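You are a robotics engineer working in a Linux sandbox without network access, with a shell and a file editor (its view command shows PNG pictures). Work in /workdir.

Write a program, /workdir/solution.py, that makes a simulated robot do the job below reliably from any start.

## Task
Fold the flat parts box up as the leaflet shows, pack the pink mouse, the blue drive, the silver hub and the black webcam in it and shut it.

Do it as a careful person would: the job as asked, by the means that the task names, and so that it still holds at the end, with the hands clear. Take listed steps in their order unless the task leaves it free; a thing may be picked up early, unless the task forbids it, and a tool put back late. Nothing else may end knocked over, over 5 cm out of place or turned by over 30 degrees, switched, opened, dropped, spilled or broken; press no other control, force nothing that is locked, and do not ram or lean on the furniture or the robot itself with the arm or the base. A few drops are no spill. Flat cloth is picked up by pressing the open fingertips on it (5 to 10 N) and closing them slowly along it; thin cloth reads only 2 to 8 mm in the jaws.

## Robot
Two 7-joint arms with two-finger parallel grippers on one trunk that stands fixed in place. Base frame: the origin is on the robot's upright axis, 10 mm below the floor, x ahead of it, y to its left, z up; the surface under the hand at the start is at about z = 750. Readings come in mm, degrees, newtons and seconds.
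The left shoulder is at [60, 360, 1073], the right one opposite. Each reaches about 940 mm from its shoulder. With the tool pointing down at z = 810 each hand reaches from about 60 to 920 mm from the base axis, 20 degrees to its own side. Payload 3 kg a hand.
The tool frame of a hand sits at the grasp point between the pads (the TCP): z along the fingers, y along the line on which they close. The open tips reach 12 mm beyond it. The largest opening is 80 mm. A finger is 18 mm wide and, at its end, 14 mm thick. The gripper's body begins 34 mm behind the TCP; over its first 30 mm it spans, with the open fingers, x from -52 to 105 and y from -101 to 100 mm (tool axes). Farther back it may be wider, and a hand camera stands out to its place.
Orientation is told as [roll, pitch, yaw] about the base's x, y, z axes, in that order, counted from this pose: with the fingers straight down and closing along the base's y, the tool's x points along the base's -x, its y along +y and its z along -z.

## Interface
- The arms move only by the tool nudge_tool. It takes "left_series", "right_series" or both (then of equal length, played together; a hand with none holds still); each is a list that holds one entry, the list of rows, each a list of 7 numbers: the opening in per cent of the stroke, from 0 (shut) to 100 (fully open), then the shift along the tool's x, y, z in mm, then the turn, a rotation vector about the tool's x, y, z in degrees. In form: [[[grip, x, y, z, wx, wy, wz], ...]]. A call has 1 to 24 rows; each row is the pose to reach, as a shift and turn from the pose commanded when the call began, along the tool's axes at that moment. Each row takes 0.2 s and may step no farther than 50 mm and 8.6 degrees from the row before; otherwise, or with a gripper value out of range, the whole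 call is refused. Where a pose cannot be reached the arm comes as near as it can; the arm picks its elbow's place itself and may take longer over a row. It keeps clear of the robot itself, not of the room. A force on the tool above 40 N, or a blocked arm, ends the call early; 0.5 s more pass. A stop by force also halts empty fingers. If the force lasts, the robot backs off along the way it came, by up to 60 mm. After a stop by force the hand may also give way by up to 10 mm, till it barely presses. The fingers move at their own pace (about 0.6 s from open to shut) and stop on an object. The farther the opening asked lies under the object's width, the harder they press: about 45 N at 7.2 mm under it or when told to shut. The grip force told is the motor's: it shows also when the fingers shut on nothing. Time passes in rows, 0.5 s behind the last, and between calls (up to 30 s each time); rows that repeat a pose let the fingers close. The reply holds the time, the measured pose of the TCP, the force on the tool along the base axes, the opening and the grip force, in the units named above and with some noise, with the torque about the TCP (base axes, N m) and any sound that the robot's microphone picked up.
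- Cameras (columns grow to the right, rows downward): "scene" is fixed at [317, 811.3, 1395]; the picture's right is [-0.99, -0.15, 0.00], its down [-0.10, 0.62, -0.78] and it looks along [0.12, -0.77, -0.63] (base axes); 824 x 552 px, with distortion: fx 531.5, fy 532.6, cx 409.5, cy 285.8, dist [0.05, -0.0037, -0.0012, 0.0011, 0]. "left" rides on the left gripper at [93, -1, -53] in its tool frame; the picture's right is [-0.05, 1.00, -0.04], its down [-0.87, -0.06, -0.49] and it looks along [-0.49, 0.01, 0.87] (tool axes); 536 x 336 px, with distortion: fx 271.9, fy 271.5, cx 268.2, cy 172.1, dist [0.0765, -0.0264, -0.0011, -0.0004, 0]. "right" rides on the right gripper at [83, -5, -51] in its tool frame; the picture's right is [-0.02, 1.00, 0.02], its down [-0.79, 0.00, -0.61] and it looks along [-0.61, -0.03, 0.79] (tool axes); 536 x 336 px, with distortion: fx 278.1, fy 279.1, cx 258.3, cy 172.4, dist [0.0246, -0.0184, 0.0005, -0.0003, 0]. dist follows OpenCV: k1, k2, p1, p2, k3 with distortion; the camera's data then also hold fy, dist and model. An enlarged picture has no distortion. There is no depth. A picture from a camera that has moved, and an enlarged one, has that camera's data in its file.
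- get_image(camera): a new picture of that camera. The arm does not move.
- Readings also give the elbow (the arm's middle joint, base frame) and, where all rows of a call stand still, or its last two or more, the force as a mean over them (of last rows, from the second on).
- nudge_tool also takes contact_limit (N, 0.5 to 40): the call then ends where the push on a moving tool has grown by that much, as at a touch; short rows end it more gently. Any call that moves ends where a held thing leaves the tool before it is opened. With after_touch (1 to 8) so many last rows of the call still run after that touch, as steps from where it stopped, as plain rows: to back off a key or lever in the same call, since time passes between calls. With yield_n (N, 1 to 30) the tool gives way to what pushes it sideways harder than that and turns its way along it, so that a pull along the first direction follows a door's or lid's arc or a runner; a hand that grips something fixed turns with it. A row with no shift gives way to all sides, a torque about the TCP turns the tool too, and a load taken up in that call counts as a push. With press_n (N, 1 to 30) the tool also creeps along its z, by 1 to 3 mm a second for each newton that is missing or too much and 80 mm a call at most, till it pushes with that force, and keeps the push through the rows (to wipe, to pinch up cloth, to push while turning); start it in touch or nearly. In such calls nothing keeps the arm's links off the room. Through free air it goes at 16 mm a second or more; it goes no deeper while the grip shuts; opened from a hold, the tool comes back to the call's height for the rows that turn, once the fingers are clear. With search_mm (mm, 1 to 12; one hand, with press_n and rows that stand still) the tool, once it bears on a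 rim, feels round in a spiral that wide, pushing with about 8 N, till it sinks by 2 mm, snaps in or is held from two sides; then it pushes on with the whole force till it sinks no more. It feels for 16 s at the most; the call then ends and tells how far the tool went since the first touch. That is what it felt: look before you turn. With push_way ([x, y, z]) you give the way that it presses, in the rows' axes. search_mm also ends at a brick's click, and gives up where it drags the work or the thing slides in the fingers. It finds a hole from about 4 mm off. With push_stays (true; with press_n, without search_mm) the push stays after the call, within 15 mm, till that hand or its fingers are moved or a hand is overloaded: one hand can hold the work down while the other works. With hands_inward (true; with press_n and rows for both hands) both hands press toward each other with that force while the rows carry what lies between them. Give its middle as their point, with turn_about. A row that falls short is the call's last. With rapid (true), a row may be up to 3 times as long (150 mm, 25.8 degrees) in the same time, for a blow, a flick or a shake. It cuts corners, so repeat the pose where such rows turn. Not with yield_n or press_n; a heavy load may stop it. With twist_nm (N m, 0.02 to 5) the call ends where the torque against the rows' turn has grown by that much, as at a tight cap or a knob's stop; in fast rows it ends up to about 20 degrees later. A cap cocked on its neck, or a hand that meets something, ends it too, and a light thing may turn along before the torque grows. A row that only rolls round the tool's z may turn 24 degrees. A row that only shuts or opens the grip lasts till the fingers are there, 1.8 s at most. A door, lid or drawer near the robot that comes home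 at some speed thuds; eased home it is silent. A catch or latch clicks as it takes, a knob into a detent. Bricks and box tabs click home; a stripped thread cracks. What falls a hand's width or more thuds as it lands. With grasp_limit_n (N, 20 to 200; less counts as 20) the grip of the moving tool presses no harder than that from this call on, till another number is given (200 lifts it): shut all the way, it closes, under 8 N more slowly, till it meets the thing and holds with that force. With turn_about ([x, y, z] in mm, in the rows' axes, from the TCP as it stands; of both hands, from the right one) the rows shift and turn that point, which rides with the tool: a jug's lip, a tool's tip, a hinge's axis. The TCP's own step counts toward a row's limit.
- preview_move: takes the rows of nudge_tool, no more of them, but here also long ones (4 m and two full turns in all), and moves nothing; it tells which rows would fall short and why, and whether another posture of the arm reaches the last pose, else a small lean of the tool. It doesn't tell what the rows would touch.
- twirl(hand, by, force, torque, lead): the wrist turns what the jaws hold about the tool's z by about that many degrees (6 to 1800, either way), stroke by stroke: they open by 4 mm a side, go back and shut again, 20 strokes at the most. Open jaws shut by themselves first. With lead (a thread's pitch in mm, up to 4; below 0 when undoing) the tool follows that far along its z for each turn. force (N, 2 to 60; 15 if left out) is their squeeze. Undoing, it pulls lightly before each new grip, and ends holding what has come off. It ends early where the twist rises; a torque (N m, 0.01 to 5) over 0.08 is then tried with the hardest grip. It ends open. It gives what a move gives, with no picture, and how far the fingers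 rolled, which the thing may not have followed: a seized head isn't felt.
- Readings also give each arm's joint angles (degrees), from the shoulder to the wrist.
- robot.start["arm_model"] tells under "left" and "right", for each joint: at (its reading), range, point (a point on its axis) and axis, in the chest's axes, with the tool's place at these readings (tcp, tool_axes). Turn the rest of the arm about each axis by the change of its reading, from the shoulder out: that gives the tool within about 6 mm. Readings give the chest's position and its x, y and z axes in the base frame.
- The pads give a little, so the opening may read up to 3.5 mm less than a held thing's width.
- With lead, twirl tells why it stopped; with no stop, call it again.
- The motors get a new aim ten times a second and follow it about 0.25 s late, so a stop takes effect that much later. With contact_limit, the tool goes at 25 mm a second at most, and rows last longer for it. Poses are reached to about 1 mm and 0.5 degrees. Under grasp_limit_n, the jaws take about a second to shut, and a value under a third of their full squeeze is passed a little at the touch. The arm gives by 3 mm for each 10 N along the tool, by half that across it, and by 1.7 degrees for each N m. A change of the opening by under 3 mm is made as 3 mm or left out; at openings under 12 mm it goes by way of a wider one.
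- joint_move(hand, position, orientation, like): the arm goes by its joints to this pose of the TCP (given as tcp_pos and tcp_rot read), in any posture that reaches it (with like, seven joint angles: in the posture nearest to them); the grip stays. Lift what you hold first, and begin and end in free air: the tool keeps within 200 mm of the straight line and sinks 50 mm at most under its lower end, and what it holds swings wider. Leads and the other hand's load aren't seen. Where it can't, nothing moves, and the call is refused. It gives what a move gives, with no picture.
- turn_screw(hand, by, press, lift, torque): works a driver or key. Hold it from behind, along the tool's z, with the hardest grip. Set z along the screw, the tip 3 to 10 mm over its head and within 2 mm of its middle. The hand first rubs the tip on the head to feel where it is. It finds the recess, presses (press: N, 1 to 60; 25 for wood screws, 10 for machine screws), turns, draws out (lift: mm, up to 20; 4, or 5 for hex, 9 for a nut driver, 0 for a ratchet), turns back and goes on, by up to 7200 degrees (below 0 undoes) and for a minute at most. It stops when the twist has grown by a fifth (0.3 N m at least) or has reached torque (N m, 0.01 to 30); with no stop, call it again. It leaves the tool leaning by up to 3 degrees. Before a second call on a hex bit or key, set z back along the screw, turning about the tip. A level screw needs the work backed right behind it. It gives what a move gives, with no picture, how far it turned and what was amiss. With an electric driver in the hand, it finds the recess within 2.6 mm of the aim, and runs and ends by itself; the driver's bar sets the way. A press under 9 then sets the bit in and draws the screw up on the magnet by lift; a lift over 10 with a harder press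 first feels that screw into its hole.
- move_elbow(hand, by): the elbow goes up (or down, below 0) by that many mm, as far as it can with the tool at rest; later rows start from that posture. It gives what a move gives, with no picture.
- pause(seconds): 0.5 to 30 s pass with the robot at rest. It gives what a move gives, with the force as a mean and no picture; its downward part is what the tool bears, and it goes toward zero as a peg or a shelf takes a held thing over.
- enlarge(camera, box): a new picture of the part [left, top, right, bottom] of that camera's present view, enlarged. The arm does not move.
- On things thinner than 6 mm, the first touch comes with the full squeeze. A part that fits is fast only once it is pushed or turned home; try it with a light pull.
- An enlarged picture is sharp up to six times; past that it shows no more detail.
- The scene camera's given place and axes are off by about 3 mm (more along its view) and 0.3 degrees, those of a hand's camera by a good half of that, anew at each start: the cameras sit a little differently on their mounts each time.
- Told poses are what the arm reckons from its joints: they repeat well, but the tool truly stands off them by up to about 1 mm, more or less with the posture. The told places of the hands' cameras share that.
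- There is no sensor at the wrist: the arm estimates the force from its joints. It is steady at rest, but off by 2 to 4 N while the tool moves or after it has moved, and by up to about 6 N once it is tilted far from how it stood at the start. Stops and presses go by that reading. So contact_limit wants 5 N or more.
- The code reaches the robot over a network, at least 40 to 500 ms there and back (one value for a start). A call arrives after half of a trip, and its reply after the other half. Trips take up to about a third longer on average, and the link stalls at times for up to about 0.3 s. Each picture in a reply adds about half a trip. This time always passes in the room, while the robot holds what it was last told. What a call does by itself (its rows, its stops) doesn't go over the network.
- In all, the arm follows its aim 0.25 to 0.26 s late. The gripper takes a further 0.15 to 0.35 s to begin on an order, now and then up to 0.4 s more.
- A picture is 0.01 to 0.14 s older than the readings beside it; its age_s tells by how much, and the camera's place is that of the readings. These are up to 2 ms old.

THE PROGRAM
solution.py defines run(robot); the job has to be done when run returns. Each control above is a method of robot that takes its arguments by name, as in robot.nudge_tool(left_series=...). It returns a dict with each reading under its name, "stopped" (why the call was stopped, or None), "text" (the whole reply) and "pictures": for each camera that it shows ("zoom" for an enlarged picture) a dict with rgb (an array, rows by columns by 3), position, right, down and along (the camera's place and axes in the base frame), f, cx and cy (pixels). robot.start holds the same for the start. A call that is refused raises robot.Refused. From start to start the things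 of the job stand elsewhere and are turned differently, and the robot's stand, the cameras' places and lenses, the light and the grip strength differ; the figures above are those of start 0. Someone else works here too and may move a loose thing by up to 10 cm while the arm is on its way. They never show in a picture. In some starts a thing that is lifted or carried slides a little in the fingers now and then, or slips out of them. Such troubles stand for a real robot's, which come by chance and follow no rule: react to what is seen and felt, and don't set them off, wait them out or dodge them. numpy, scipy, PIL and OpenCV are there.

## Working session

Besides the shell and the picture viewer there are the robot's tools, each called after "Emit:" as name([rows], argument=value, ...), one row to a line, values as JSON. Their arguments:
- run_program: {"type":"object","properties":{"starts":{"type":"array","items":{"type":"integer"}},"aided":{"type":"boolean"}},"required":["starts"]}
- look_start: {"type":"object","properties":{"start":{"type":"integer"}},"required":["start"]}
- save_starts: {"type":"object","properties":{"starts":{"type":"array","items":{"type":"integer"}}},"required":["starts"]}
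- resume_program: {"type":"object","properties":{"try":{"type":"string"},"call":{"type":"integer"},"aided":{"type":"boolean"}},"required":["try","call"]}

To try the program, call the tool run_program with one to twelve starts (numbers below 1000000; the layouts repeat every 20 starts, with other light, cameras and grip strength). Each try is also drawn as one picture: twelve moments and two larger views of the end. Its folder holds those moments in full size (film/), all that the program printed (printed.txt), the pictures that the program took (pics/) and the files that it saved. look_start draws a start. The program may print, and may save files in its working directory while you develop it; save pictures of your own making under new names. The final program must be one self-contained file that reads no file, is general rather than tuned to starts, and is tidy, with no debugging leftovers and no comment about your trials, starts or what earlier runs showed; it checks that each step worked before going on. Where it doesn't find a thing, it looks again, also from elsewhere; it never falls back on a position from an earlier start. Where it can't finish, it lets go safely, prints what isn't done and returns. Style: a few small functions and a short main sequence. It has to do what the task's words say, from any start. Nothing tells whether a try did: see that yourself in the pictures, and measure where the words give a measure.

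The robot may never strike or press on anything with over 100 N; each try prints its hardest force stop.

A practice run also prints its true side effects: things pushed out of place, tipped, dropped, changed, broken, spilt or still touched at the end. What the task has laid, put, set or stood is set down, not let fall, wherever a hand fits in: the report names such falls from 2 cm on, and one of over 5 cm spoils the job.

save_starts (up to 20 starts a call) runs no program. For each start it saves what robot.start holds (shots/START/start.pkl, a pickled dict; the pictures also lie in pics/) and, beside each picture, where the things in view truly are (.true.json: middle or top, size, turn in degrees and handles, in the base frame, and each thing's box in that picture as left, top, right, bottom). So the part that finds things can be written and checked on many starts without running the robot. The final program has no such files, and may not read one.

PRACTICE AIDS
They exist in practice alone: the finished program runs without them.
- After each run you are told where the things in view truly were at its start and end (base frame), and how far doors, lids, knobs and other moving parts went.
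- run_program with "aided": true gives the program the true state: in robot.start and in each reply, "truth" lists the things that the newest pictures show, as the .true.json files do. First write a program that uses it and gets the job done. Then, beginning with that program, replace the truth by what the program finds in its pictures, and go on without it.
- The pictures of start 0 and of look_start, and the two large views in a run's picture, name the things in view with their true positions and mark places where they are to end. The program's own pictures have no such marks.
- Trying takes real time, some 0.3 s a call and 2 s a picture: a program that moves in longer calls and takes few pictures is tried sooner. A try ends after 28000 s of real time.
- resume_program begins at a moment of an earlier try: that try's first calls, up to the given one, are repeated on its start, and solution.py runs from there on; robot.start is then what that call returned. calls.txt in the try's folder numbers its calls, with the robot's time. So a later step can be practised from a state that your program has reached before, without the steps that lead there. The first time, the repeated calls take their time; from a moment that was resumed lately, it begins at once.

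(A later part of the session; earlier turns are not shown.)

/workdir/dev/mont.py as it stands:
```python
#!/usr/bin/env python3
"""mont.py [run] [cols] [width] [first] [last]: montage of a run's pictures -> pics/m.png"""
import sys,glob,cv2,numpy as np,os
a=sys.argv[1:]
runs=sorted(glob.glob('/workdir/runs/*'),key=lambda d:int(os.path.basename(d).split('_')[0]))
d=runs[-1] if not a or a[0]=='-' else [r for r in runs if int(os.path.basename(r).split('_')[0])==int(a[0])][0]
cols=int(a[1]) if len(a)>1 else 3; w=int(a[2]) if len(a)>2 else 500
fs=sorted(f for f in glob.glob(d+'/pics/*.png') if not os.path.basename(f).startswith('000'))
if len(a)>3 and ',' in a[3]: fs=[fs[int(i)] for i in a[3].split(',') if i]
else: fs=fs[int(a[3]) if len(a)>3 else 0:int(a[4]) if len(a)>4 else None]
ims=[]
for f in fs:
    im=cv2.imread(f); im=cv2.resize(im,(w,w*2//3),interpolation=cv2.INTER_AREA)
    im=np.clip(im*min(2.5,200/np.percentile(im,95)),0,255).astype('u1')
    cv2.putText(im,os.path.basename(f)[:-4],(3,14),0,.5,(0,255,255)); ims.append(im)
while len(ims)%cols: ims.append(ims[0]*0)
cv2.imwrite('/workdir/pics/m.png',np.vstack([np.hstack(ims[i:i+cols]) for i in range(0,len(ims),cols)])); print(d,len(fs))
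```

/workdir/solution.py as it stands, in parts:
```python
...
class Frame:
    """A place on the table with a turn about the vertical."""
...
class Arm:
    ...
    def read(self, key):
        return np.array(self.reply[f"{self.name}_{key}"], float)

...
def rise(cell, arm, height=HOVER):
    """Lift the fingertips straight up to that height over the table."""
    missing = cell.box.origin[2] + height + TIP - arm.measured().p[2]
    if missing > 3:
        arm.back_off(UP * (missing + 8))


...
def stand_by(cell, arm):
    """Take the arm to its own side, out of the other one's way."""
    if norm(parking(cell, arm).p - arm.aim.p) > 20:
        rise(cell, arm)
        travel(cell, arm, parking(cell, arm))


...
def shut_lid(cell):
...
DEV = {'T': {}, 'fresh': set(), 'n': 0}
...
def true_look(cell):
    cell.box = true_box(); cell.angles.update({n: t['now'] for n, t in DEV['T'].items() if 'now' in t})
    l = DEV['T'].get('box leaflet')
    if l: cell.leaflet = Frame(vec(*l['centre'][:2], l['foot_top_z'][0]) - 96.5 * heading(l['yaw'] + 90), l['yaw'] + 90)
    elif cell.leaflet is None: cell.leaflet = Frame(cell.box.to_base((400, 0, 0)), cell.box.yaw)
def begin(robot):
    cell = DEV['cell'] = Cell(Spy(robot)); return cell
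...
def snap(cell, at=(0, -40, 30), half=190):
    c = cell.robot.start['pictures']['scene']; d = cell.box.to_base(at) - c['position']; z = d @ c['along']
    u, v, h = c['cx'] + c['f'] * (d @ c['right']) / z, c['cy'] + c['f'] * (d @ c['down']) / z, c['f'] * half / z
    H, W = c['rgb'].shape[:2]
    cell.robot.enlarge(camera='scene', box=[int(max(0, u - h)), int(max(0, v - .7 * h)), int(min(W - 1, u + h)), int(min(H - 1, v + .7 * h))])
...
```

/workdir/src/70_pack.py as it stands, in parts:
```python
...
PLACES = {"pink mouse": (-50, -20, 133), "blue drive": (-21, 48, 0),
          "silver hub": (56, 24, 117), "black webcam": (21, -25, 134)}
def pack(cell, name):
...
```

```bash
cd /workdir && cat src/60_fold.py src/70_pack.py dev/hooks.py dev/mk.sh dev/off.py
```

```text
# ---------------------------------------------------------------- folding

ROLL, LEVEL, ANCHOR_FORCE, LIGHT, GRIP_STEP = 26.0, -2.0, 28.0, 13.0, 3.1


class Crease:
    """Poses of a hand that folds a panel: one fingertip stands on the card inside the crease
    and the hand rolls about it, while the other finger takes the panel's edge along."""

    def __init__(self, box, name, station, flip, angle=0):
        panel = PANELS[name]
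        self.box, self.outward, self.flip, self.out = box, panel.outward, flip, heading(panel.outward)
        self.width = np.max(np.array(panel.outline) @ self.out[:2]) - panel.hinge
        reach, self.edge_height, _ = heading(angle) * self.width
        self.inset = min(FINGER + OPEN - reach - 4, 1.25 * self.width)
        self.wide = self.inset - FINGER + reach + 4
        self.anchor = self.out * (panel.hinge - self.inset) + np.abs(self.out[[1, 0, 2]]) * station

    def pose(self, roll, gap, height=1):
        cos, sin, _ = heading(roll) * (FINGER + gap / 2)
        R = self.box.tool(self.outward + self.flip, -roll, self.outward)
        return self.box.pose(self.anchor + self.out * cos + UP * (height + sin), R, gap)

    def edge_gap(self, roll, on_pad):
        """The opening that reaches the panel's edge, which lies that high on the pad."""
        cos, sin, _ = heading(roll + LEVEL) * self.inset
        return cos + np.sqrt(max(self.width ** 2 - (sin + on_pad) ** 2, 200)) - FINGER

    def bending_gap(self, angle):
        """The opening at which the rolled hand has bent the panel over to that angle."""
        offset = self.inset * heading(angle)[1] + CARD / 2 * (1 + heading(angle)[0])
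        return offset / heading(angle - ROLL - LEVEL)[1] - FINGER


def anchored(arm, poses, force, rows=2):
    """Go through the poses, a few at a time, with the anchor finger pressed down."""
    for first in range(0, len(poses), rows):
        arm.press(-UP, force, *poses[first:first + rows], push_stays=True, grasp_limit_n=20)
        if DEV.get('v'): log('  .', arm)


def roll_edge(arm, crease, first_roll, last_roll, squeeze, force):
    """Set the anchor finger down, pinch the panel's edge by that many mm and roll it up."""
    arm.move(crease.pose(first_roll, crease.wide, 9), step=20)
    arm.move(crease.pose(first_roll, crease.wide), step=3)
    first_force = force if first_roll == LEVEL else LIGHT
    anchored(arm, [arm.aim] * 5, first_force, 5)
    while arm.read("grip_force") < 3 and arm.aim.gap > crease.wide - 10:
        gap = arm.aim.gap - GRIP_STEP
        anchored(arm, [arm.aim._replace(gap=gap), crease.pose(first_roll, gap)], first_force)
    anchored(arm, [arm.aim] * 3, force, 3)
    on_pad = max(0, crease.edge_height - CARD - (crease.wide + 9) * heading(first_roll)[1])
    offset = arm.measured().gap - crease.edge_gap(first_roll, on_pad)
    poses, aim = [], arm.aim.gap
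    for roll in np.arange(last_roll, first_roll + 1, -2.5)[::-1]:
        gap = crease.edge_gap(roll, on_pad) + offset
        aim -= GRIP_STEP * max(0, np.ceil((aim - gap + squeeze) / GRIP_STEP))
        poses.append(crease.pose(roll, gap)._replace(gap=aim))
    anchored(arm, poses, force)
    log('lifted %.0f h%.0f' % (offset, on_pad), arm)


def let_spring(arm, crease, roll, gap):
    """Ease the pinch, take the load off the anchor finger and open."""
    anchored(arm, [arm.aim._replace(gap=max(arm.aim.gap, arm.measured().gap))], 15)
    arm.move(crease.pose(roll, arm.aim.gap, 11), step=5)
    arm.move(crease.pose(roll, gap, 14), step=6)
    arm.sync()
    log(' off', arm)


def fold_panel(cell, arm, name, station, flip, angle, overhang=False):
    """Take a flat panel off the table and bend it over to that angle."""
    for attempt in range(5):
        true_look(cell)
        rest = cell.angles.get(name, 0)
        if rest > 60: break
        crease = Crease(cell.box, name, station, flip, rest)
        if not attempt:
            travel(cell, arm, hovering(cell, crease.pose(LEVEL, crease.wide)))
        try:
            if rest < 8 and not overhang:
                roll_edge(arm, crease, LEVEL, 20, 6, ANCHOR_FORCE)
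                let_spring(arm, crease, 20, OPEN)
                continue
            roll = np.degrees((crease.edge_height - 18) / 89)
            roll_edge(arm, crease, -7 if rest < 8 else max(roll, 0.5), ROLL, 3, 22)
            if crease.width < 40 or rest > 25:
                gaps = np.arange(arm.aim.gap, crease.bending_gap(angle) - 7, -GRIP_STEP)
                anchored(arm, [crease.pose(ROLL, gap + 3)._replace(gap=gap) for gap in gaps], 16)
                log('bent', arm)
                arm.back_off(-48 * arm.aim.R[:, 2], step=25)
                arm.grip(OPEN); log(' off', arm)
            else:
                let_spring(arm, crease, ROLL, OPEN)
        except Trouble as e:
            log('FAIL ' + str(e)[:30], arm); arm.back_off(UP * 14); arm.grip(80)
    rise(cell, arm)


def fold_ear(cell, name):
    """Take an ear by its faces and twist it well past square. The hand keeps tipping the side's
    far end onto the table, so that the blank does not turn along."""
    box, side, out = cell.box, PANELS[name].parent, PANELS[name].outward
    spot = [(127 * heading(PANELS[side].outward)[0], 117 * heading(out)[1])]
    sense, tipping = np.sign(np.prod(spot)), box.R @ heading(out - 90)
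    angles = [*range(0, 141, 10), 148, *range(140, 79, -10)]

    def twisting(camera):
        R = box.tool(camera, (90 - cell.angles[side]) / 2, PANELS[side].outward)
        poses = [box.pose(folded(name, cell.angles, spot)[0], R, 40)]
        R = turn(tipping, 5) @ box.tool(camera)
        for angle, step in zip(angles, np.diff(angles, prepend=0)):
            R = turn(tipping, 0.5 * (step >= 0)) @ turn(UP, sense * step) @ R
            poses.append(box.pose(folded(name, {side: 90, name: angle}, spot)[0] + UP * 5, R, 0))
        return poses

    ways = [(arm, twisting(camera), 0) for arm, camera in product(cell.arms, (-90, 90))]
    arm, poses, _ = reach(cell, ways)
    arm.move(poses[0], step=20)
    arm.grip(0, grasp_limit_n=40)
    log('grip', arm)
    arm.move(*poses[1:17], step=8)
    log('ear', arm)
    arm.move(*poses[17:], step=8)
    arm.grip(30)
    rise(cell, arm)
    log(' off', arm)


def swung(pose, pivot, axis, angle):
    R = turn(axis, angle)
    return Pose(pivot + R @ (pose.p - pivot), R @ pose.R, pose.gap)


def tipped(box, name, angle):
    """The box frame with the floor tipped up about that panel's crease."""
    panel = PANELS[name]
    pivot = heading(panel.outward) * panel.hinge + UP * CARD / 2
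    return box.swung(pivot, heading(panel.outward + 90), angle, angle / 27)


def side_grip(box, camera, lean, angle=70):
    """The pose that holds the right side by its faces at that crease angle."""
    R = turn(box.R @ Y, 90 - angle) @ box.tool(camera, lean, 90)
    return box.pose(folded("right side", {"right side": angle}, [(128, 55)])[0], R, 0)


def fold_left_side(cell, goal, pitch=14):
    true_look(cell)
    box, up, ways = cell.box, tipped(goal, "lid", pitch), []
    for how in product((90, -90), (10, 0)):
        grip, there = side_grip(box, *how), side_grip(goal, *how)
        ways.append((cell.left, [grip._replace(gap=40), shifted(grip, UP * 4), shifted(there, UP * 4), side_grip(up, *how), there]))
    holder, holds = reach(cell, ways)
    holder.move(holds[0], step=20)
    holder.grip(0, grasp_limit_n=45)
    log('grip', holder)
    holder.move(*holds[1:4], step=12)
    log('tipped', holder)
    cell.box = goal

    def bending(camera, angle, gap):
        R = up.tool(camera, 90 - max(angle, 50), 180)
        edge = folded("left side", {"left side": angle}, [(-146.5, -45, 0 if gap else CARD / 2)])[0]
        return shifted(up.pose(edge, R, gap, 180), min(12 + angle / 8, 18) * R[:, 2])

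    ways = [(cell.right, [shifted(bending(camera, 0, 36), up.R @ vec(-18, 0, -4)), shifted(bending(camera, 0, 36), up.R @ vec(-2, 0, -2))]
             + [bending(camera, *at) for at in ((15, 26), (30, 14), (45, 0), (60, 0), (80, 0), (100, 0), (80, 0), (60, 0))]) for camera in (90, -90)]
    arm, poses = reach(cell, ways, alone=False)
    arm.move(poses[0], step=20)
    for pose in poses[1:]:
        arm.move(pose, step=6, grasp_limit_n=45); log('b', arm)
    arm.grip(36); arm.back_off(-35 * arm.aim.R[:, 2]); log('off', arm)
    holder.move(holds[-1], step=12); log('flat', holder)
    true_look(cell); box = cell.box

    def sweeping(camera, angle):
        edge = folded("left side", {"left side": angle}, [(-143, -30, 0)])[0]
        return box.pose(edge - (8, 0, 0), box.tool(camera), 40)

    ways = [(cell.right, [sweeping(camera, angle) for angle in range(40, 141, 10)]) for camera in (180,)]
    arm, poses = reach(cell, ways, alone=False)
    arm.move(poses[0], step=20)
    for k in range(0, 11, 4):
        arm.move(*poses[k:k + 4], step=8); log('sweep', arm)
    way = box.R @ vec(0.37, 0, -0.93)
    for _ in range(6):
        arm.press(way, 29, settle=9); log('press', arm)
        if arm.measured().p[2] - TIP - box.origin[2] < 19.5: break
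        arm.move(shifted(arm.aim, -6 * way), step=4)
    arm.back_off(-way * 20, -way * 35)
    log('off', arm)
    holder.grip(30)
    rise(cell, holder)
    log('off', holder)


def raise_front_wall(cell):
    true_look(cell)
    box, ways = cell.box, []
    for how in product((90, -90), (27, 12)):
        ways.append((cell.left, [side_grip(box, *how)._replace(gap=40), *[side_grip(tipped(box, "front wall", angle), *how) for angle in range(0, 81, 10)]]))
    arm, poses = reach(cell, ways)
    arm.move(poses[0], step=20)
    arm.grip(0, grasp_limit_n=45)
    log('grip', arm)
    arm.move(*poses[1:])
    log('tipped', arm)
    arm.move(*poses[:0:-1])
    log('back', arm)


def crease_inner_wall(cell):
    true_look(cell)
    box = cell.box

    def holding(camera, wall, inner, gap=0):
        point = folded("inner wall", {"front wall": wall, "inner wall": inner}, [(-25, -159)])[0]
        return box.pose(point, box.tool(camera, 90 - wall - inner, -90), gap)

    def lifting(camera, wall, gap):
        edge, R = folded("inner wall", {"front wall": wall}, [(-25, -175, 0)])[0], box.tool(camera, 18, -90)
        return shifted(box.pose(edge, R, gap, -90), 14 * R[:, 2])

    ways = [(cell.right, [shifted(lifting(camera, 35, 60), box.R @ Y * -16)]
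             + [lifting(camera, *at) for at in ((35, 60), (45, 50), (55, 35), (65, 20))] + [holding(camera, 72, 0, 20)]
             + [holding(camera, *at) for at in ((72, 0), (58, 2), (45, 16), (30, 45), (15, 80), (2, 112), (20, 80), (35, 55))])
            for camera in (0, 180)]
    arm, poses = reach(cell, ways, alone=False)
    arm.move(poses[0], step=20)
    for pose in poses[1:]:
        arm.move(pose, step=6, grasp_limit_n=45)
        log('c', arm)
    arm.grip(40)
    rise(cell, arm, 100)
    log('off', arm)


def seat_corner(cell):
    true_look(cell)
    box = cell.box
    ways = [(cell.right, [box.pose((-97.5 - d, -72 - d, 29), box.tool(camera), 32) for d in (13, -1)]) for camera in (-135, 45)]
    arm, poses = reach(cell, ways, alone=False)
    arm.move(poses[0], step=15); log('down', arm)
    arm.move(poses[1], step=4); log('seat', arm)
    arm.move(shifted(poses[1], box.R @ vec(0, -8, 0)), step=4); log('seat', arm)
    arm.move(poses[0], step=4); log('seat', arm)
    rise(cell, arm)


def square_side(cell, by):
    cell.left.move(swung(cell.left.aim, cell.box.to_base((101.5, 0, 1.5)), cell.box.R @ Y, -by)._replace(gap=0))
    log('side', cell.left)


def roll_straight(cell):
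    true_look(cell)
    box = cell.box

    def pushing(camera, x, wall, top):
        """The pose with the leading fingertip's outer edge on the inner wall's outer face."""
        R = box.tool(camera, 25, -90)
        edge, point = folded("inner wall", {"front wall": wall, "wall top": top}, [(x, -175, 0), (x, -165, 0)])
        if wall + top < 65:
            point = edge + 10 * R[:, 2] @ box.R
        return box.pose(point, R, 44 + 2 * FINGER, 90)._replace(gap=44)

    def astride(camera, x, y, z, lean, gap):
        """The pose with the trailing fingertip's gripping edge at that place."""
        return box.pose((x, y, z), box.tool(camera, lean, -90), gap, -90)

    ways = [(cell.right, [shifted(pushing(camera, x, 32, 0), box.R @ Y * -14)] + [pushing(camera, x, *at) for at in ((34, 0), (48, 0), (62, 2), (75, 4), (88, 10), (90, 35), (90, 60))]
             + [astride(camera, x, *at) for at in ((-90, 35, 25, 33), (-84, 32, 15, 30), (-84, 28, 0, 26), (-84, 18, 0, 20), (-84, 16, 0, 14))], camera, x) for x in (0,) for camera in (0, 180)]
    arm, poses, camera, x = reach(cell, ways, alone=False)
    arm.move(poses[0], step=20)
    for k, pose in enumerate(poses[1:]):
        arm.move(pose, step=5)
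        log('push', arm)
        if k == 2: square_side(cell, 12)
        if k == 3: square_side(cell, 8)
    at = lambda y, z, gap: box.pose((x, y, z), box.tool(camera), gap)
    arm.move(at(-77, 16, 0), step=5, settle=4, grasp_limit_n=200); log('pinch', arm)
    arm.grip(30)
    rise(cell, arm)
    log('off', arm)


def roll_front_wall(cell, x=-25):
    true_look(cell)
    box = cell.box

    def pushing(camera, wall, inner):
        """The pose with the leading fingertip's outer edge on the inner wall's outer face."""
        point = folded("inner wall", {"front wall": wall, "inner wall": inner}, [(x, -169, 0)])[0]
        return box.pose(point, box.tool(camera, 25, -90), 44 + 2 * FINGER, 90)._replace(gap=44)

    def astride(camera, y, z, lean, gap):
        """The pose with the trailing fingertip's gripping edge at that place."""
        return box.pose((x, y, z), box.tool(camera, lean, -90), gap, -90)

    ways = [(cell.right, [pushing(camera, *at) for at in ((22, 45), (40, 54), (60, 68), (72, 83))]
             + [astride(camera, *at) for at in ((-104, 35, 25, 44), (-95, 39, 25, 34), (-84, 39, 25, 31), (-84, 36, 0, 26), (-84, 24, 0, 22), (-84, 16, 0, 19))], camera) for camera in (0, 180)]
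    arm, poses, camera = reach(cell, ways, alone=False)
    arm.move(poses[0], step=20)
    for k, pose in enumerate(poses[1:]):
        arm.move(pose, step=5)
        log('push', arm)
        if k == 1:
            cell.left.move(swung(cell.left.aim, box.to_base((101.5, 0, 1.5)), box.R @ Y, -12)._replace(gap=0))
            log('side', cell.left)
        if k == 2:
            cell.left.move(swung(cell.left.aim, box.to_base((101.5, 0, 1.5)), box.R @ Y, -7)._replace(gap=0))
            log('side', cell.left)
    at = lambda y, z, gap: box.pose((x, y, z), box.tool(camera), gap)
    arm.move(at(-77, 16, 0), step=5, settle=4, grasp_limit_n=200); log('pinch', arm)
    arm.move(at(-77, 10, 0), step=2, settle=4); log('down', arm)
    for k in range(2):
        arm.move(at(-77, 16, arm.measured().gap + 2), step=5, settle=2); log('ease', arm)
        arm.move(at(-77, 16, 0), step=5, settle=4); log('pinch', arm)
        arm.move(at(-77, 9, 0), step=2, settle=4); log('down', arm)
    arm.grip(30)
    rise(cell, arm)
    log('off', arm)


def hold_front_wall(cell, x=0):
    box = cell.box
    ways = [(cell.right, [box.pose((x, -78, 24), box.tool(camera), 30)]) for camera in (0, 180)]
    arm, (grip,) = reach(cell, ways)
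    arm.move(grip, step=15)
    arm.grip(0, grasp_limit_n=200)
    log('hold', arm)


def overfold_ear(cell, name, to=160):
    box, sign = cell.box, heading(PANELS[PANELS[name].parent].outward)[0]

    def pushing(camera, angle):
        point = folded(name, {PANELS[name].parent: 90, name: angle}, [(sign * 122, 116, -11)])[0]
        return box.pose(point, box.tool(camera), 0)

    ways = [(cell.left, [pushing(camera, angle) for angle in range(to - 110, to + 1, 10)]) for camera in (90, 180, 0)]
    arm, poses = reach(cell, ways, alone=False)
    arm.move(poses[0], step=20)
    arm.move(*poses[1:], step=8); log('ear', arm)
    arm.move(*poses[:1:-1], step=8); log('back', arm)
    rise(cell, arm)


def raise_back_wall(cell):
    true_look(cell)
    box, ways = cell.box, []
    for how in product((90, -90), (-40, -25)):
        grip = lambda frame: frame.pose((101.5, -20, 28), frame.tool(*how, 90), 0)
        ways.append((cell.left, [grip(box)._replace(gap=30), *[grip(tipped(box, "back wall", angle)) for angle in range(0, 91, 10)]]))
    arm, poses = reach(cell, ways)
    arm.move(poses[0], step=20)
    arm.grip(0, grasp_limit_n=200)
    log('grip', arm)
    for k in range(1, 11, 2):
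        arm.move(*poses[k:k + 2]); log('tipped', arm)
    arm.move(*poses[:0:-1])
    log('back', arm)
    arm.grip(30); rise(cell, arm)


def shut_lid(cell):
    true_look(cell)
    box = cell.box
    stop = box.pose((0, -90, 30), box.tool(-90, 25, -90), OPEN)
    holder, poses = reach(cell, [(cell.right, [shifted(stop, box.R @ Y * -10), stop])])
    holder.move(*poses, step=15); log('stop', holder)

    def pushing(camera, wall, lid):
        R = box.tool(camera, 20, 90)
        centre = folded("lid", {"back wall": wall, "lid": lid}, [(0, 268, -9)])[0]
        return shifted(box.pose(centre, R, 70), 8 * R[:, 2])

    rest = cell.angles['back wall'], cell.angles.get('lid', 0)
    path = [rest, (50, 5), (70, 8), (88, 12), (89, 30), (88, 50), (84, 70), (82, 82), (82, 88), (86, 88), (90, 87), (90, 90)]
    ways = [(cell.left, [shifted(pushing(camera, *rest), box.R @ Y * 25)] + [pushing(camera, *at) for at in path]) for camera in (90,)]
    why(cell, [(a, p[:8]) for a, p in ways], False)
    arm, _, poses = reach(cell, [(a, p[:5], p) for a, p in ways], alone=False)
    arm.move(poses[0], step=20)
    for k, pose in enumerate(poses[1:]):
        arm.move(pose, step=12 if k < 6 else 5); log('lid', arm)
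        if k == 5:
            holder.back_off(box.R @ Y * -100); stand_by(cell, holder); log('free', arm)
        if k in (6, 8): snap(cell)
    arm.press(-UP, 15, settle=9); log('press', arm); snap(cell)
    rise(cell, arm, 200); log('off', arm)
    stand_by(cell, arm); snap(cell)


# ---------------------------------------------------------------- packing

PLACES = {"pink mouse": (-50, -20, 133), "blue drive": (-21, 48, 0),
          "silver hub": (56, 24, 117), "black webcam": (21, -25, 134)}


def pack(cell, name):
    true_look(cell)
    box, t = cell.box, DEV['T'][name]
    at = Frame((*t['centre'][:2], box.origin[2]), t['yaw'])
    x, y, yaw = PLACES[name]
    to = Frame(box.to_base((x, y, CARD + 0.5)), box.yaw + yaw)
    width = t['size'][1]
    ways = []
    for arm, a, b in product(cell.arms, (0, 180), (0, 180)):
        grip, put = at.pose((0, 0, 4), at.tool(a), min(width + 24, OPEN)), to.pose((0, 0, 4), to.tool(b), 0)
        ways.append((arm, [grip, put]))
    def cost(way):
        q, spare = ease(cell, way[0], way[1]); return min(spare.min(), 20) - abs(q[0, 6] - q[1, 6]) / 20
    arm, (grip, put) = max(ways, key=cost)
    reach(cell, [(arm, [grip])])
    arm.move(grip, step=20, settle=3); f0 = arm.read('contact_force')
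    arm.grip(0, grasp_limit_n=25); log('grip', arm)
    arm.move(shifted(arm.aim, UP * 70), settle=4); log('lift', arm)
    travel(cell, arm, shifted(put, UP * 65))
    arm.move(shifted(put, UP * 4), put, step=12); log('put', arm)
    arm.grip(arm.measured().gap + 6); log('open', arm)
    rise(cell, arm); log('up', arm)
    print(name, box.to_local(DEV['T'][name]['centre']), DEV['T'][name]['yaw'] - box.yaw)

# ======== DEV HOOKS
import time
np.set_printoptions(precision=1, suppress=True, linewidth=200)
POSES = [[423.97, 130.31, 751.02, -8.95], [618.24, 71.6, 736.02, 11.14], [616.38, 100.02, 738.02, 20.69], [506.12, 78.28, 739.98, 25.6], [687.78, 200.65, 740.02, -8.08], [512.08, 244.99, 739.02, -12.55], [587.06, 217.77, 747.02, -11.31], [434.83, 171.62, 732.98, 5.88], [522.71, 68.17, 739.98, -1.97], [434.19, 261.43, 732.98, 20.97], [521.03, 247.81, 749.02, 30.6], [572.91, 190.04, 733.02, 10.08], [390.74, 218.93, 739.98, 2.77], [525.82, 209.43, 735.98, -0.24], [458.38, 160.1, 744.98, -7.91], [582.83, 199.81, 747.98, 55.73], [560.26, 221.81, 745.98, 35.67], [518.16, 16.38, 740.02, -22.67], [488.86, 289.36, 748.98, 3.17], [488.97, 233.15, 746.02, -5.04]]
MODEL = {'left': {'at': [11.08, 16.79, 4.71, 109.25, -1.67, 54.0, 16.64], 'range': [[-164.0, 164.0], [-99.0, 99.0], [-164.0, 164.0], [6.0, 174.0], [-164.0, 164.0], [-33.0, 179.0], [-209.0, 119.0]], 'point': [[60.0, 360.0, 0.0], [60.0, 360.0, 0.0], [149.6, 342.4, 302.5], [225.5, 320.7, 278.8], [570.5, 220.5, 119.9], [570.5, 220.5, 119.9], [654.8, 195.3, 12.9]], 'axis': [[0.0, 0.0, -1.0], [0.1922, 0.9813, 0.0], [-0.2836, 0.0555, -0.9573], [0.2688, 0.9629, -0.0237], [-0.7755, 0.231, 0.5875], [0.2854, 0.9584, -0.0001], [-0.0002, 0.0002, 1.0]], 'slides': [False, False, False, False, False, False, False], 'tcp': [654.9, 195.3, -87.1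], 'tool_axes': [[-1.0, -0.001, -0.0002], [-0.001, 1.0, -0.0002], [0.0002, -0.0002, -1.0]]}, 'right': {'at': [4.9, -21.08, 5.04, 151.6, 2.4, 49.42, 8.04], 'range': [[-164.0, 164.0], [-99.0, 99.0], [-164.0, 164.0], [6.0, 174.0], [-164.0, 164.0], [-33.0, 179.0], [-209.0, 119.0]], 'point': [[60.0, -360.0, 0.0], [60.0, -360.0, 0.0], [-53.2, -369.7, 294.9], [22.5, -355.9, 324.4], [363.9, -304.2, 137.3], [363.9, -304.2, 137.3], [451.1, -291.8, 30.3]], 'axis': [[0.0, 0.0, 1.0], [-0.0854, 0.9963, 0.0], [-0.3583, -0.0307, 0.9331], [-0.1668, 0.9855, -0.0316], [0.7521, 0.1064, -0.6504], [-0.1399, 0.9902, 0.0002], [0.0, 0.0002, -1.0]], 'slides': [False, False, False, False, False, False, False], 'tcp': [451.1, -291.8, -69.7], 'tool_axes': [[-1.0, -0.0001, 0.0], [-0.0001, 1.0, 0.0002], [0.0, 0.0002, -1.0]]}}
DEV = {'T': {}, 'fresh': set(), 'n': 0}
class Spy:
    def __init__(s, robot):
        s.r = robot; s.Refused = robot.Refused; s.start = dict(robot.start); s.note(robot.start)
        if 'arm_model' not in s.start or 'left' not in s.start['pictures']:
            s.start = s.pause(seconds=0.5); s.start['arm_model'] = MODEL
            s.start['pictures'] = {c: s.get_image(camera=c)['pictures'][c] for c in ('left', 'right', 'scene')}
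    def note(s, r):
        if r.get('truth'): DEV['fresh'] = set()
        for t in r.get('truth') or []:
            n = t['name'].replace('flat parts box ', '').replace('lid wing', 'wing').replace('lid flap', 'flap'); DEV['T'][n] = t; DEV['fresh'].add(n)
        for l in r['text'].split('\n'):
            if l.startswith(('sound', 'stopped in')) and not DEV.get('quiet') or 'out of reach' in l: print('   #%d' % DEV['n'], l.replace('the force on the tool passed its limit at ', '').split('(the readings')[0][:150])
        return r
    def __getattr__(s, k):
        def call(**kw):
            DEV['n'] += 1
            return s.note(getattr(s.r, k)(**kw))
        return call
def state(all=False):
    T = DEV['T']; b = T.get('flat parts box')
    if not b: return ''
    return f"box {b['centre'][0]:.0f},{b['centre'][1]:.0f},{b['yaw']:.0f}" + (f" TILT{b['tilt']} " if b['tilt'] else ' ') + ' '.join(''.join(w[0] for w in n.split()) + f"={t['now']:.0f}" for n, t in sorted(T.items()) if 'now' in t and (all or abs(t['now'] - DEV.setdefault('shown', {}).get(n, 0)) > 1.5) and not DEV.setdefault('shown', {}).update({n: t['now']}))
def log(tag, arm):
    B = DEV['cell'].box; m = arm.measured()
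    print('#%d' % DEV['n'], tag, arm.name[0], B.to_local(m.p + m.R[:, 2] * TIP).round(), 'ln%.0f' % np.degrees(np.arccos(-m.R[2, 2])), 'F', (arm.read('contact_force') @ B.R).round(), 'g%.0f/%.0f:%.0fN' % (m.gap, arm.aim.gap, arm.read('grip_force')), state(), arm.joints().round() if DEV.get('q') else '')
def true_box():
    b = DEV['T']['flat parts box']
    for x, y, z, a in POSES:
        if abs(x - b['centre'][0]) < .8 and abs(y - b['centre'][1]) < .8 and abs(a - b['yaw']) < .7: return Frame((x, y, z - 1.5), a)
    return Frame((*b['centre'][:2], b['foot_top_z'][0]), b['yaw'])
def true_look(cell):
    cell.box = true_box(); cell.angles.update({n: t['now'] for n, t in DEV['T'].items() if 'now' in t})
    l = DEV['T'].get('box leaflet')
    if l: cell.leaflet = Frame(vec(*l['centre'][:2], l['foot_top_z'][0]) - 96.5 * heading(l['yaw'] + 90), l['yaw'] + 90)
    elif cell.leaflet is None: cell.leaflet = Frame(cell.box.to_base((400, 0, 0)), cell.box.yaw)
def begin(robot):
    cell = DEV['cell'] = Cell(Spy(robot)); return cell
def attempt(cell, arm, name, *a):
    true_look(cell); print('---', name, arm.name)
    stand_by(cell, cell.other(arm))
    fold_panel(cell, arm, name, *a)
def snap(cell, at=(0, -40, 30), half=190):
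    c = cell.robot.start['pictures']['scene']; d = cell.box.to_base(at) - c['position']; z = d @ c['along']
    u, v, h = c['cx'] + c['f'] * (d @ c['right']) / z, c['cy'] + c['f'] * (d @ c['down']) / z, c['f'] * half / z
    H, W = c['rgb'].shape[:2]
    cell.robot.enlarge(camera='scene', box=[int(max(0, u - h)), int(max(0, v - .7 * h)), int(min(W - 1, u + h)), int(min(H - 1, v + .7 * h))])
def why(cell, ways, alone=True, obstacles=()):
    for way in ways:
        arm, poses = way[:2]; o = cell.other(arm); others = o.solve([parking(cell, o)])[0] if alone else o.joints()
        path = [hovering(cell, poses[0]), *poses]; out = []
        for sw in SWIVELS[:3]:
            q, sp = arm.solve(path, sw); k = np.argmin(sp); low, high = arm.model['range'].T
            r0, r1 = room(cell, arm, q), room(cell, arm, q, others)
            out.append('sw%d j%d@%d:%.0f room@%d:%.0f other@%d:%.0f dq%.0f' % (sw, 1 + np.argmin(np.minimum(q[k] - np.maximum(low, (-180, -180, -180, 35, -180, -180, -360)), high - q[k])), k, sp[k], r0.argmin(), r0.min(), r1.argmin(), r1.min(), np.abs(np.diff(q, axis=0)).max()))
        print('  why', arm.name[0], ' | '.join(out), 'free %.0f' % arm.hand_clearance(poses, obstacles).min())
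#!/bin/bash
cat /workdir/src/*.py /workdir/dev/hooks.py - > /workdir/solution.py
import pickle, json, glob, sys, time
src = ''.join(open(f).read() for f in sorted(glob.glob('/workdir/src/*.py'))) + open('/workdir/dev/hooks.py').read()
open('/tmp/all.py','w').write(src)
exec(compile(src, '/tmp/all.py', 'exec'))
class Fake:
    class Refused(Exception): pass
    def __init__(s, n):
        s.start = pickle.load(open(f'/workdir/shots/{n}/start.pkl', 'rb'))
        T = {}
        for c in ('left', 'right', 'scene'):
            t = json.load(open(f'/workdir/shots/{n}/pics/000_{c}.true.json'))
            for x in t['things']: T[x['name']] = x
        s.start['truth'] = list(T.values())
def load(n):
    DEV['T'].clear()
    cell = begin(Fake(n)); true_look(cell); return cell
```

```bash
cd /workdir && python - <<'E'
import re
s=open('src/70_pack.py').read()
s=s.replace("at = Frame((*t['centre'][:2], box.origin[2]), t['yaw'])","at = Frame((*t['centre'][:2], box.origin[2]), t['yaw'] + 90 * (t['size'][1] > t['size'][0]))").replace("width = t['size'][1]","width = min(t['size'][:2])")
open('src/70_pack.py','w').write(s)
E
tail -20 runs/084_start5/solution.py; tail -20 runs/084_start5/printed.txt
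dev/mk.sh <<'E'
def run(robot):
    cell = begin(robot); L, R = cell.arms; true_look(cell)
    rise(cell, L, 180); stand_by(cell, L); cell.robot.get_image(camera='scene')
    for n in PLACES: print(DEV['T'].get(n))
    for name in PLACES: pack(cell, name)
    snap(cell)
    print('PACKED', DEV['n'])
    DEV['hover'] = 170
    shut_lid(cell)
E
```

```text
def why(cell, ways, alone=True, obstacles=()):
    for way in ways:
        arm, poses = way[:2]; o = cell.other(arm); others = o.solve([parking(cell, o)])[0] if alone else o.joints()
        path = [hovering(cell, poses[0]), *poses]; out = []
        for sw in SWIVELS[:3]:
            q, sp = arm.solve(path, sw); k = np.argmin(sp); low, high = arm.model['range'].T
            r0, r1 = room(cell, arm, q), room(cell, arm, q, others)
            out.append('sw%d j%d@%d:%.0f room@%d:%.0f other@%d:%.0f dq%.0f' % (sw, 1 + np.argmin(np.minimum(q[k] - np.maximum(low, (-180, -180, -180, 35, -180, -180, -360)), high - q[k])), k, sp[k], r0.argmin(), r0.min(), r1.argmin(), r1.min(), np.abs(np.diff(q, axis=0)).max()))
        print('  why', arm.name[0], ' | '.join(out), 'free %.0f' % arm.hand_clearance(poses, obstacles).min())
def run(robot):
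    cell = begin(robot)
    true_look(cell); box = cell.box; L, R = cell.arms
    try:
        rise(cell, L, 180); stand_by(cell, L); cell.robot.get_image(camera='scene')
        for name in PLACES: pack(cell, name)
        DEV['hover'] = 170
        shut_lid(cell)
        print(state(True))
    except Trouble as e:
        print(e); snap(cell, (0, 100, 30), 260)
reach [20.] 0.0
   #10 stopped in row 7 (right hand): 45 N 
the right arm: stopped in row 7 (right hand): the force on the tool passed its limit at 45 N (the readings are from after the stop); the commanded pose is now the measured one
```

Emit:
resume_program(try="082_start5", call=384, aided=true)

```text
start 5: the program crashed; ended at 771 s after 66 calls; force stops 1, the hardest at 47 N; side effects: sp box lid is still touched; picture: runs/085_start5/film.png
truly, at the start (base frame, mm): flat parts box middle [512.0, 245.0, 739.0], turned -13.0 degrees; pink mouse middle [396.0, -223.0, 754.0], turned 66.0 degrees; flat parts box inside top [512.0, 247.0, 741.0], turned -13.0 degrees; blue drive middle [602.0, -51.0, 746.0], turned 83.0 degrees; silver hub middle [564.0, -283.0, 747.0], turned -108.0 degrees; black webcam middle [495.0, -42.0, 750.0], turned -64.0 degrees; flat parts box front wall middle [489.0, 143.0, 739.0], turned to -0.0 degrees (shut 90.0, open 0.0); flat parts box wall top middle [484.0, 118.0, 739.0], turned to -0.0 degrees (shut 90.0, open 0.0); flat parts box left side middle [391.0, 272.0, 739.0], turned to -0.0 degrees (shut 90.0, open 0.0); flat parts box left front ear middle [368.0, 168.0, 739.0], turned to -0.0 degrees (shut 90.0, open 0.0); flat parts box inner wall middle [478.0, 93.0, 739.0], turned to 0.0 degrees (shut 90.0, open 0.0); flat parts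 box back wall middle [535.0, 347.0, 739.0], turned to -0.0 degrees (shut 90.0, open 0.0); flat parts box right side middle [633.0, 218.0, 739.0], turned to 0.0 degrees (shut 90.0, open 0.0); flat parts box right front ear middle [610.0, 114.0, 739.0], turned to -0.0 degrees (shut 90.0, open 0.0); flat parts box left back ear middle [414.0, 373.0, 739.0], turned to 0.0 degrees (shut 90.0, open 0.0); flat parts box right back ear middle [656.0, 319.0, 739.0], turned to 0.0 degrees (shut 90.0, open 0.0)
truly, at the end (base frame, mm): flat parts box middle [494.0, 123.0, 739.0], turned -18.0 degrees; flat parts box inside top [495.0, 124.0, 741.0], turned -18.0 degrees; blue drive middle [489.0, 175.0, 749.0], turned 163.0 degrees; flat parts box wall top middle [471.0, 48.0, 784.0], turned to 93.9 degrees (shut 90.0, open 0.0); flat parts box lid middle [497.0, 129.0, 803.0], turned to 75.4 degrees (shut 90.0, open 0.0); flat parts box inner wall middle [472.0, 52.0, 762.0], turned to 85.2 degrees (shut 90.0, open 0.0); flat parts box front wall middle [470.0, 45.0, 762.0], turned to 89.4 degrees (shut 90.0, open 0.0); flat parts box right front ear middle [540.0, 26.0, 762.0], turned to 89.6 degrees (shut 90.0, open 0.0); flat parts box left front ear middle [401.0, 70.0, 762.0], turned to 89.6 degrees (shut 90.0, open 0.0); flat parts box right lid wing middle [588.0, 93.0, 787.0], turned to 87.4 degrees (shut 90.0, open 0.0); flat parts box left lid wing middle [401.0, 152.0, 787.0], turned to 87.6 degrees (shut 90.0, open 0.0); flat parts box right side middle [591.0, 92.0, 762.0], turned to 89.5 degrees (shut 90.0, open 0.0); flat parts box left side middle [398.0, 154.0, 762.0], turned to 90.0 degrees (shut 90.0, open 0.0); flat parts box back wall middle [519.0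, 200.0, 762.0], turned to 90.5 degrees (shut 90.0, open 0.0); flat parts box right back ear middle [591.0, 174.0, 762.0], turned to 90.0 degrees (shut 90.0, open 0.0); flat parts box left back ear middle [446.0, 220.0, 762.0], turned to 90.0 degrees (shut 90.0, open 0.0)
truly, parts that move: flat parts box front wall turns from 90 (shut) to 0 (open) degrees: -0 at the start, -0 to 89.4 on the way, 89.4 at the end; flat parts box wall top turns from 90 (shut) to 0 (open) degrees: -0 at the start, -0 to 93.9 on the way, 93.9 at the end; flat parts box left side turns from 90 (shut) to 0 (open) degrees: -0 at the start, -0 to 90.1 on the way, 90 at the end; flat parts box left front ear turns from 90 (shut) to 0 (open) degrees: -0 at the start, -0 to 89.6 on the way, 89.6 at the end; flat parts box inner wall turns from 90 (shut) to 0 (open) degrees: 0 at the start, 0 to 93.7 on the way, 85.2 at the end; flat parts box back wall turns from 90 (shut) to 0 (open) degrees: -0 at the start, -0 to 90.6 on the way, 90.5 at the end; flat parts box right side turns from 90 (shut) to 0 (open) degrees: 0 at the start, 0 to 89.6 on the way, 89.5 at the end; flat parts box right front ear turns from 90 (shut) to 0 (open) degrees: -0 at the start, -0 to 89.6 on the way, 89.6 at the end
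. -0.  0.] g37/37:0N box 493,126,-18  
silver hub [55.2 24.2 12. ] -63.0
reach [20.] 0.0
#39 grip r [  53. -159.    4.] ln0 F [0. 0. 1.] g29/0:23N box 493,126,-18  
#40 lift r [  54. -159.   74.] ln0 F [ 2. -1.  0.] g29/0:23N box 493,126,-18  
#42 put r [ 22. -25.   8.] ln0 F [ 0.  0. -1.] g29/0:24N box 493,126,-18  
#43 open r [ 22. -25.   8.] ln0 F [ 0.  0. -0.] g35/35:0N box 493,126,-18  
#44 up r [ 21. -25.  93.] ln0 F [ 0. -2. -0.] g35/35:0N box 493,126,-18  
black webcam [ 21.9 -25.5  15. ] -46.0
PACKED 45
reach [20.] 0.0
#48 stop r [  0. -90.  30.] ln25 F [-0. -3.  1.] g80/80:0N box 494,128,-18  
  why l sw0 j4@6:35 room@2:159 other@8:20 dq13 | sw-30 j4@6:36 room@1:159 other@8:18 dq14 | sw30 j4@8:34 room@1:159 other@8:20 dq14 free inf
reach [20.] 0.0
#52 lid l [  0. 250.  71.] ln20 F [-1.  3.  0.] g70/70:0N box 494,127,-18 bw=32 
#53 lid l [ -0. 198. 139.] ln20 F [-1.  2. -1.] g70/70:0N box 494,128,-18 bw=53 l=3 rbe=87 
#54 lid l [ -1. 134. 172.] ln20 F [-1.  3. -0.] g70/70:0N box 494,128,-18 bw=72 lbe=88 l=6 
#55 lid l [ -1.  67. 180.] ln20 F [-1.  3. -1.] g70/70:0N box 494,128,-18 bw=90 lbe=90 l=10 
#56 lid l [ -0.  20. 167.] ln20 F [0. 3. 1.] g70/70:0N box 494,127,-18 l=30 rbe=90 
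#57 lid l [  0. -17. 142.] ln20 F [1. 3. 1.] g70/70:0N box 494,127,-18 l=48 
#60 free l [  0. -17. 142.] ln20 F [1. 3. 1.] g70/70:0N box 494,126,-18  
#61 lid l [  0. -39. 111.] ln20 F [1. 3. 2.] g70/70:0N box 493,126,-18 l=62 rw=87 
#63 lid l [ -0. -48.  87.] ln20 F [-1.  2.  2.] g70/70:0N box 493,126,-18 fw=89 lfe=90 l=73 
#64 lid l [  0. -50.  81.] ln20 F [-7.  6. 22.] g70/70:1N box 494,126,-18 l=75 
   #66 stopped in row 3 (left hand): 47 N 
Traceback (most recent call last):
  File "solution.py", line 944, in run
    shut_lid(cell)
    ~~~~~~~~^^^^^^
  File "solution.py", line 836, in shut_lid
    arm.move(pose, step=12 if k < 6 else 5); log('lid', arm)
    ~~~~~~~~^^^^^^^^^^^^^^^^^^^^^^^^^^^^^^^
  File "solution.py", line 282, in move
    self.check()
    ~~~~~~~~~~^^
  File "solution.py", line 288, in check
    raise Trouble(f"the {self.name} arm: {problem}")
<run_path>.Trouble: the left arm: stopped in row 3 (left hand): the force on the tool passed its limit at 47 N (the readings are from after the stop); the commanded pose is now the measured one
```

```bash
cd /workdir && head -c 4500 runs/085_start5/printed.txt; python dev/mont.py 85 2 700 4 7
```

```text
{'name': 'pink mouse', 'centre': [396.0, -223.0, 754.0], 'size': [50.0, 86.0, 32.0], 'yaw': 66.0, 'tilt': 0, 'foot_top_z': [738.0, 770.0]}
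{'name': 'blue drive', 'centre': [602.0, -51.0, 746.0], 'size': [77.0, 46.0, 16.0], 'yaw': 83.0, 'tilt': 0, 'foot_top_z': [738.0, 754.0]}
{'name': 'silver hub', 'centre': [564.0, -283.0, 747.0], 'size': [92.0, 31.0, 17.0], 'yaw': -108.0, 'tilt': 0, 'foot_top_z': [738.0, 755.0]}
{'name': 'black webcam', 'centre': [495.0, -42.0, 750.0], 'size': [69.0, 29.0, 25.0], 'yaw': -64.0, 'tilt': 0, 'foot_top_z': [738.0, 763.0]}
reach [20.] 0.0
#11 grip l [  15. -361.    4.] ln0 F [-0.  1.  1.] g49/0:22N box 493,125,-18 bw=28 f=90 iw=94 lbe=84 ls=90 lw=87 rbe=84 rfe=90 rs=90 rw=85 wt=85 
#12 lift l [  15. -361.   74.] ln0 F [-0.  1. -1.] g49/0:21N box 493,125,-18  
#14 put l [-50. -20.   8.] ln0 F [-1.  0.  0.] g49/0:22N box 493,125,-18  
#15 open l [-50. -20.   8.] ln0 F [-1.  0.  1.] g55/55:0N box 493,125,-18  
#16 up l [-51. -20.  93.] ln0 F [-1. -0.  0.] g55/55:0N box 493,125,-18  
pink mouse [-49.5 -19.2  19. ] 43.0
reach [20.] 0.0
#21 grip r [ 159. -134.    4.] ln0 F [-0. -1.  1.] g46/0:23N box 493,125,-18  
#22 lift r [ 158. -134.   74.] ln0 F [0. 1. 0.] g46/0:23N box 493,125,-18  
#24 put r [-21.  48.   7.] ln0 F [-1.  0.  1.] g46/0:23N box 493,125,-18  
#25 open r [-21.  48.   7.] ln0 F [-1.  1.  1.] g52/52:0N box 493,126,-18  
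#26 up r [-20.  48.  93.] ln0 F [-0. -1.  1.] g52/52:0N box 493,126,-18  
blue drive [-21.1  48.9  11. ] 180.0
reach [20.] 0.0
#30 grip r [ 194. -367.    4.] ln0 F [ 0. -0.  0.] g31/0:21N box 493,126,-18  
#31 lift r [ 194. -366.   73.] ln0 F [-0. -0. -1.] g31/0:22N box 493,126,-18  
#33 put r [55. 24.  7.] ln0 F [ 0. -1.  1.] g31/0:22N box 493,126,-18  
#34 open r [55. 24.  7.] ln0 F [ 0. -1.  1.] g37/37:0N box 493,126,-18  
#35 up r [56. 24. 93.] ln0 F [-1. -0.  0.] g37/37:0N box 493,126,-18  
silver hub [55.2 24.2 12. ] -63.0
reach [20.] 0.0
#39 grip r [  53. -159.    4.] ln0 F [0. 0. 1.] g29/0:23N box 493,126,-18  
#40 lift r [  54. -159.   74.] ln0 F [ 2. -1.  0.] g29/0:23N box 493,126,-18  
#42 put r [ 22. -25.   8.] ln0 F [ 0.  0. -1.] g29/0:24N box 493,126,-18  
#43 open r [ 22. -25.   8.] ln0 F [ 0.  0. -0.] g35/35:0N box 493,126,-18  
#44 up r [ 21. -25.  93.] ln0 F [ 0. -2. -0.] g35/35:0N box 493,126,-18  
black webcam [ 21.9 -25.5  15. ] -46.0
PACKED 45
reach [20.] 0.0
#48 stop r [  0. -90.  30.] ln25 F [-0. -3.  1.] g80/80:0N box 494,128,-18  
  why l sw0 j4@6:35 room@2:159 other@8:20 dq13 | sw-30 j4@6:36 room@1:159 other@8:18 dq14 | sw30 j4@8:34 room@1:159 other@8:20 dq14 free inf
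reach [20.] 0.0
#52 lid l [  0. 250.  71.] ln20 F [-1.  3.  0.] g70/70:0N box 494,127,-18 bw=32 
#53 lid l [ -0. 198. 139.] ln20 F [-1.  2. -1.] g70/70:0N box 494,128,-18 bw=53 l=3 rbe=87 
#54 lid l [ -1. 134. 172.] ln20 F [-1.  3. -0.] g70/70:0N box 494,128,-18 bw=72 lbe=88 l=6 
#55 lid l [ -1.  67. 180.] ln20 F [-1.  3. -1.] g70/70:0N box 494,128,-18 bw=90 lbe=90 l=10 
#56 lid l [ -0.  20. 167.] ln20 F [0. 3. 1.] g70/70:0N box 494,127,-18 l=30 rbe=90 
#57 lid l [  0. -17. 142.] ln20 F [1. 3. 1.] g70/70:0N box 494,127,-18 l=48 
#60 free l [  0. -17. 142.] ln20 F [1. 3. 1.] g70/70:0N box 494,126,-18  
#61 lid l [  0. -39. 111.] ln20 F [1. 3. 2.] g70/70:0N box 493,126,-18 l=62 rw=87 
#63 lid l [ -0. -48.  87.] ln20 F [-1.  2.  2.] g70/70:0N box 493,126,-18 fw=89 lfe=90 l=73 
#64 lid l [  0. -50.  81.] ln20 F [-7.  6. 22.] g70/70:1N box 494,126,-18 l=75 
   #66 stopped in row 3 (left hand): 47 N 
Traceback (most recent call last):
  File "solution.py", line 944, in run
    shut_lid(cell)
    ~~~~~~~~^^^^^^
  File "solution.py", line 836, in shut_lid
    arm.move(pose, step=12 if k < 6 else 5); log('lid', arm)
    ~~~~~~~~^^^^^^^^^^^^^^^^^^^^^^^^^^^^^^^
  File "solution.py", line 282, in move
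    self.check()
    ~~~~~~~~~~^^
  File "solution.py", line 288, in check
    raise Trouble(f"the {self.name} arm: {problem}")
<run_path>.Trouble: the left arm: stopped in row 3 (left hand): the force on the tool passed its limit at 47 N (the readings are from after the stop); the commanded pose is now the measured one
/workdir/runs/085_start5 3
```

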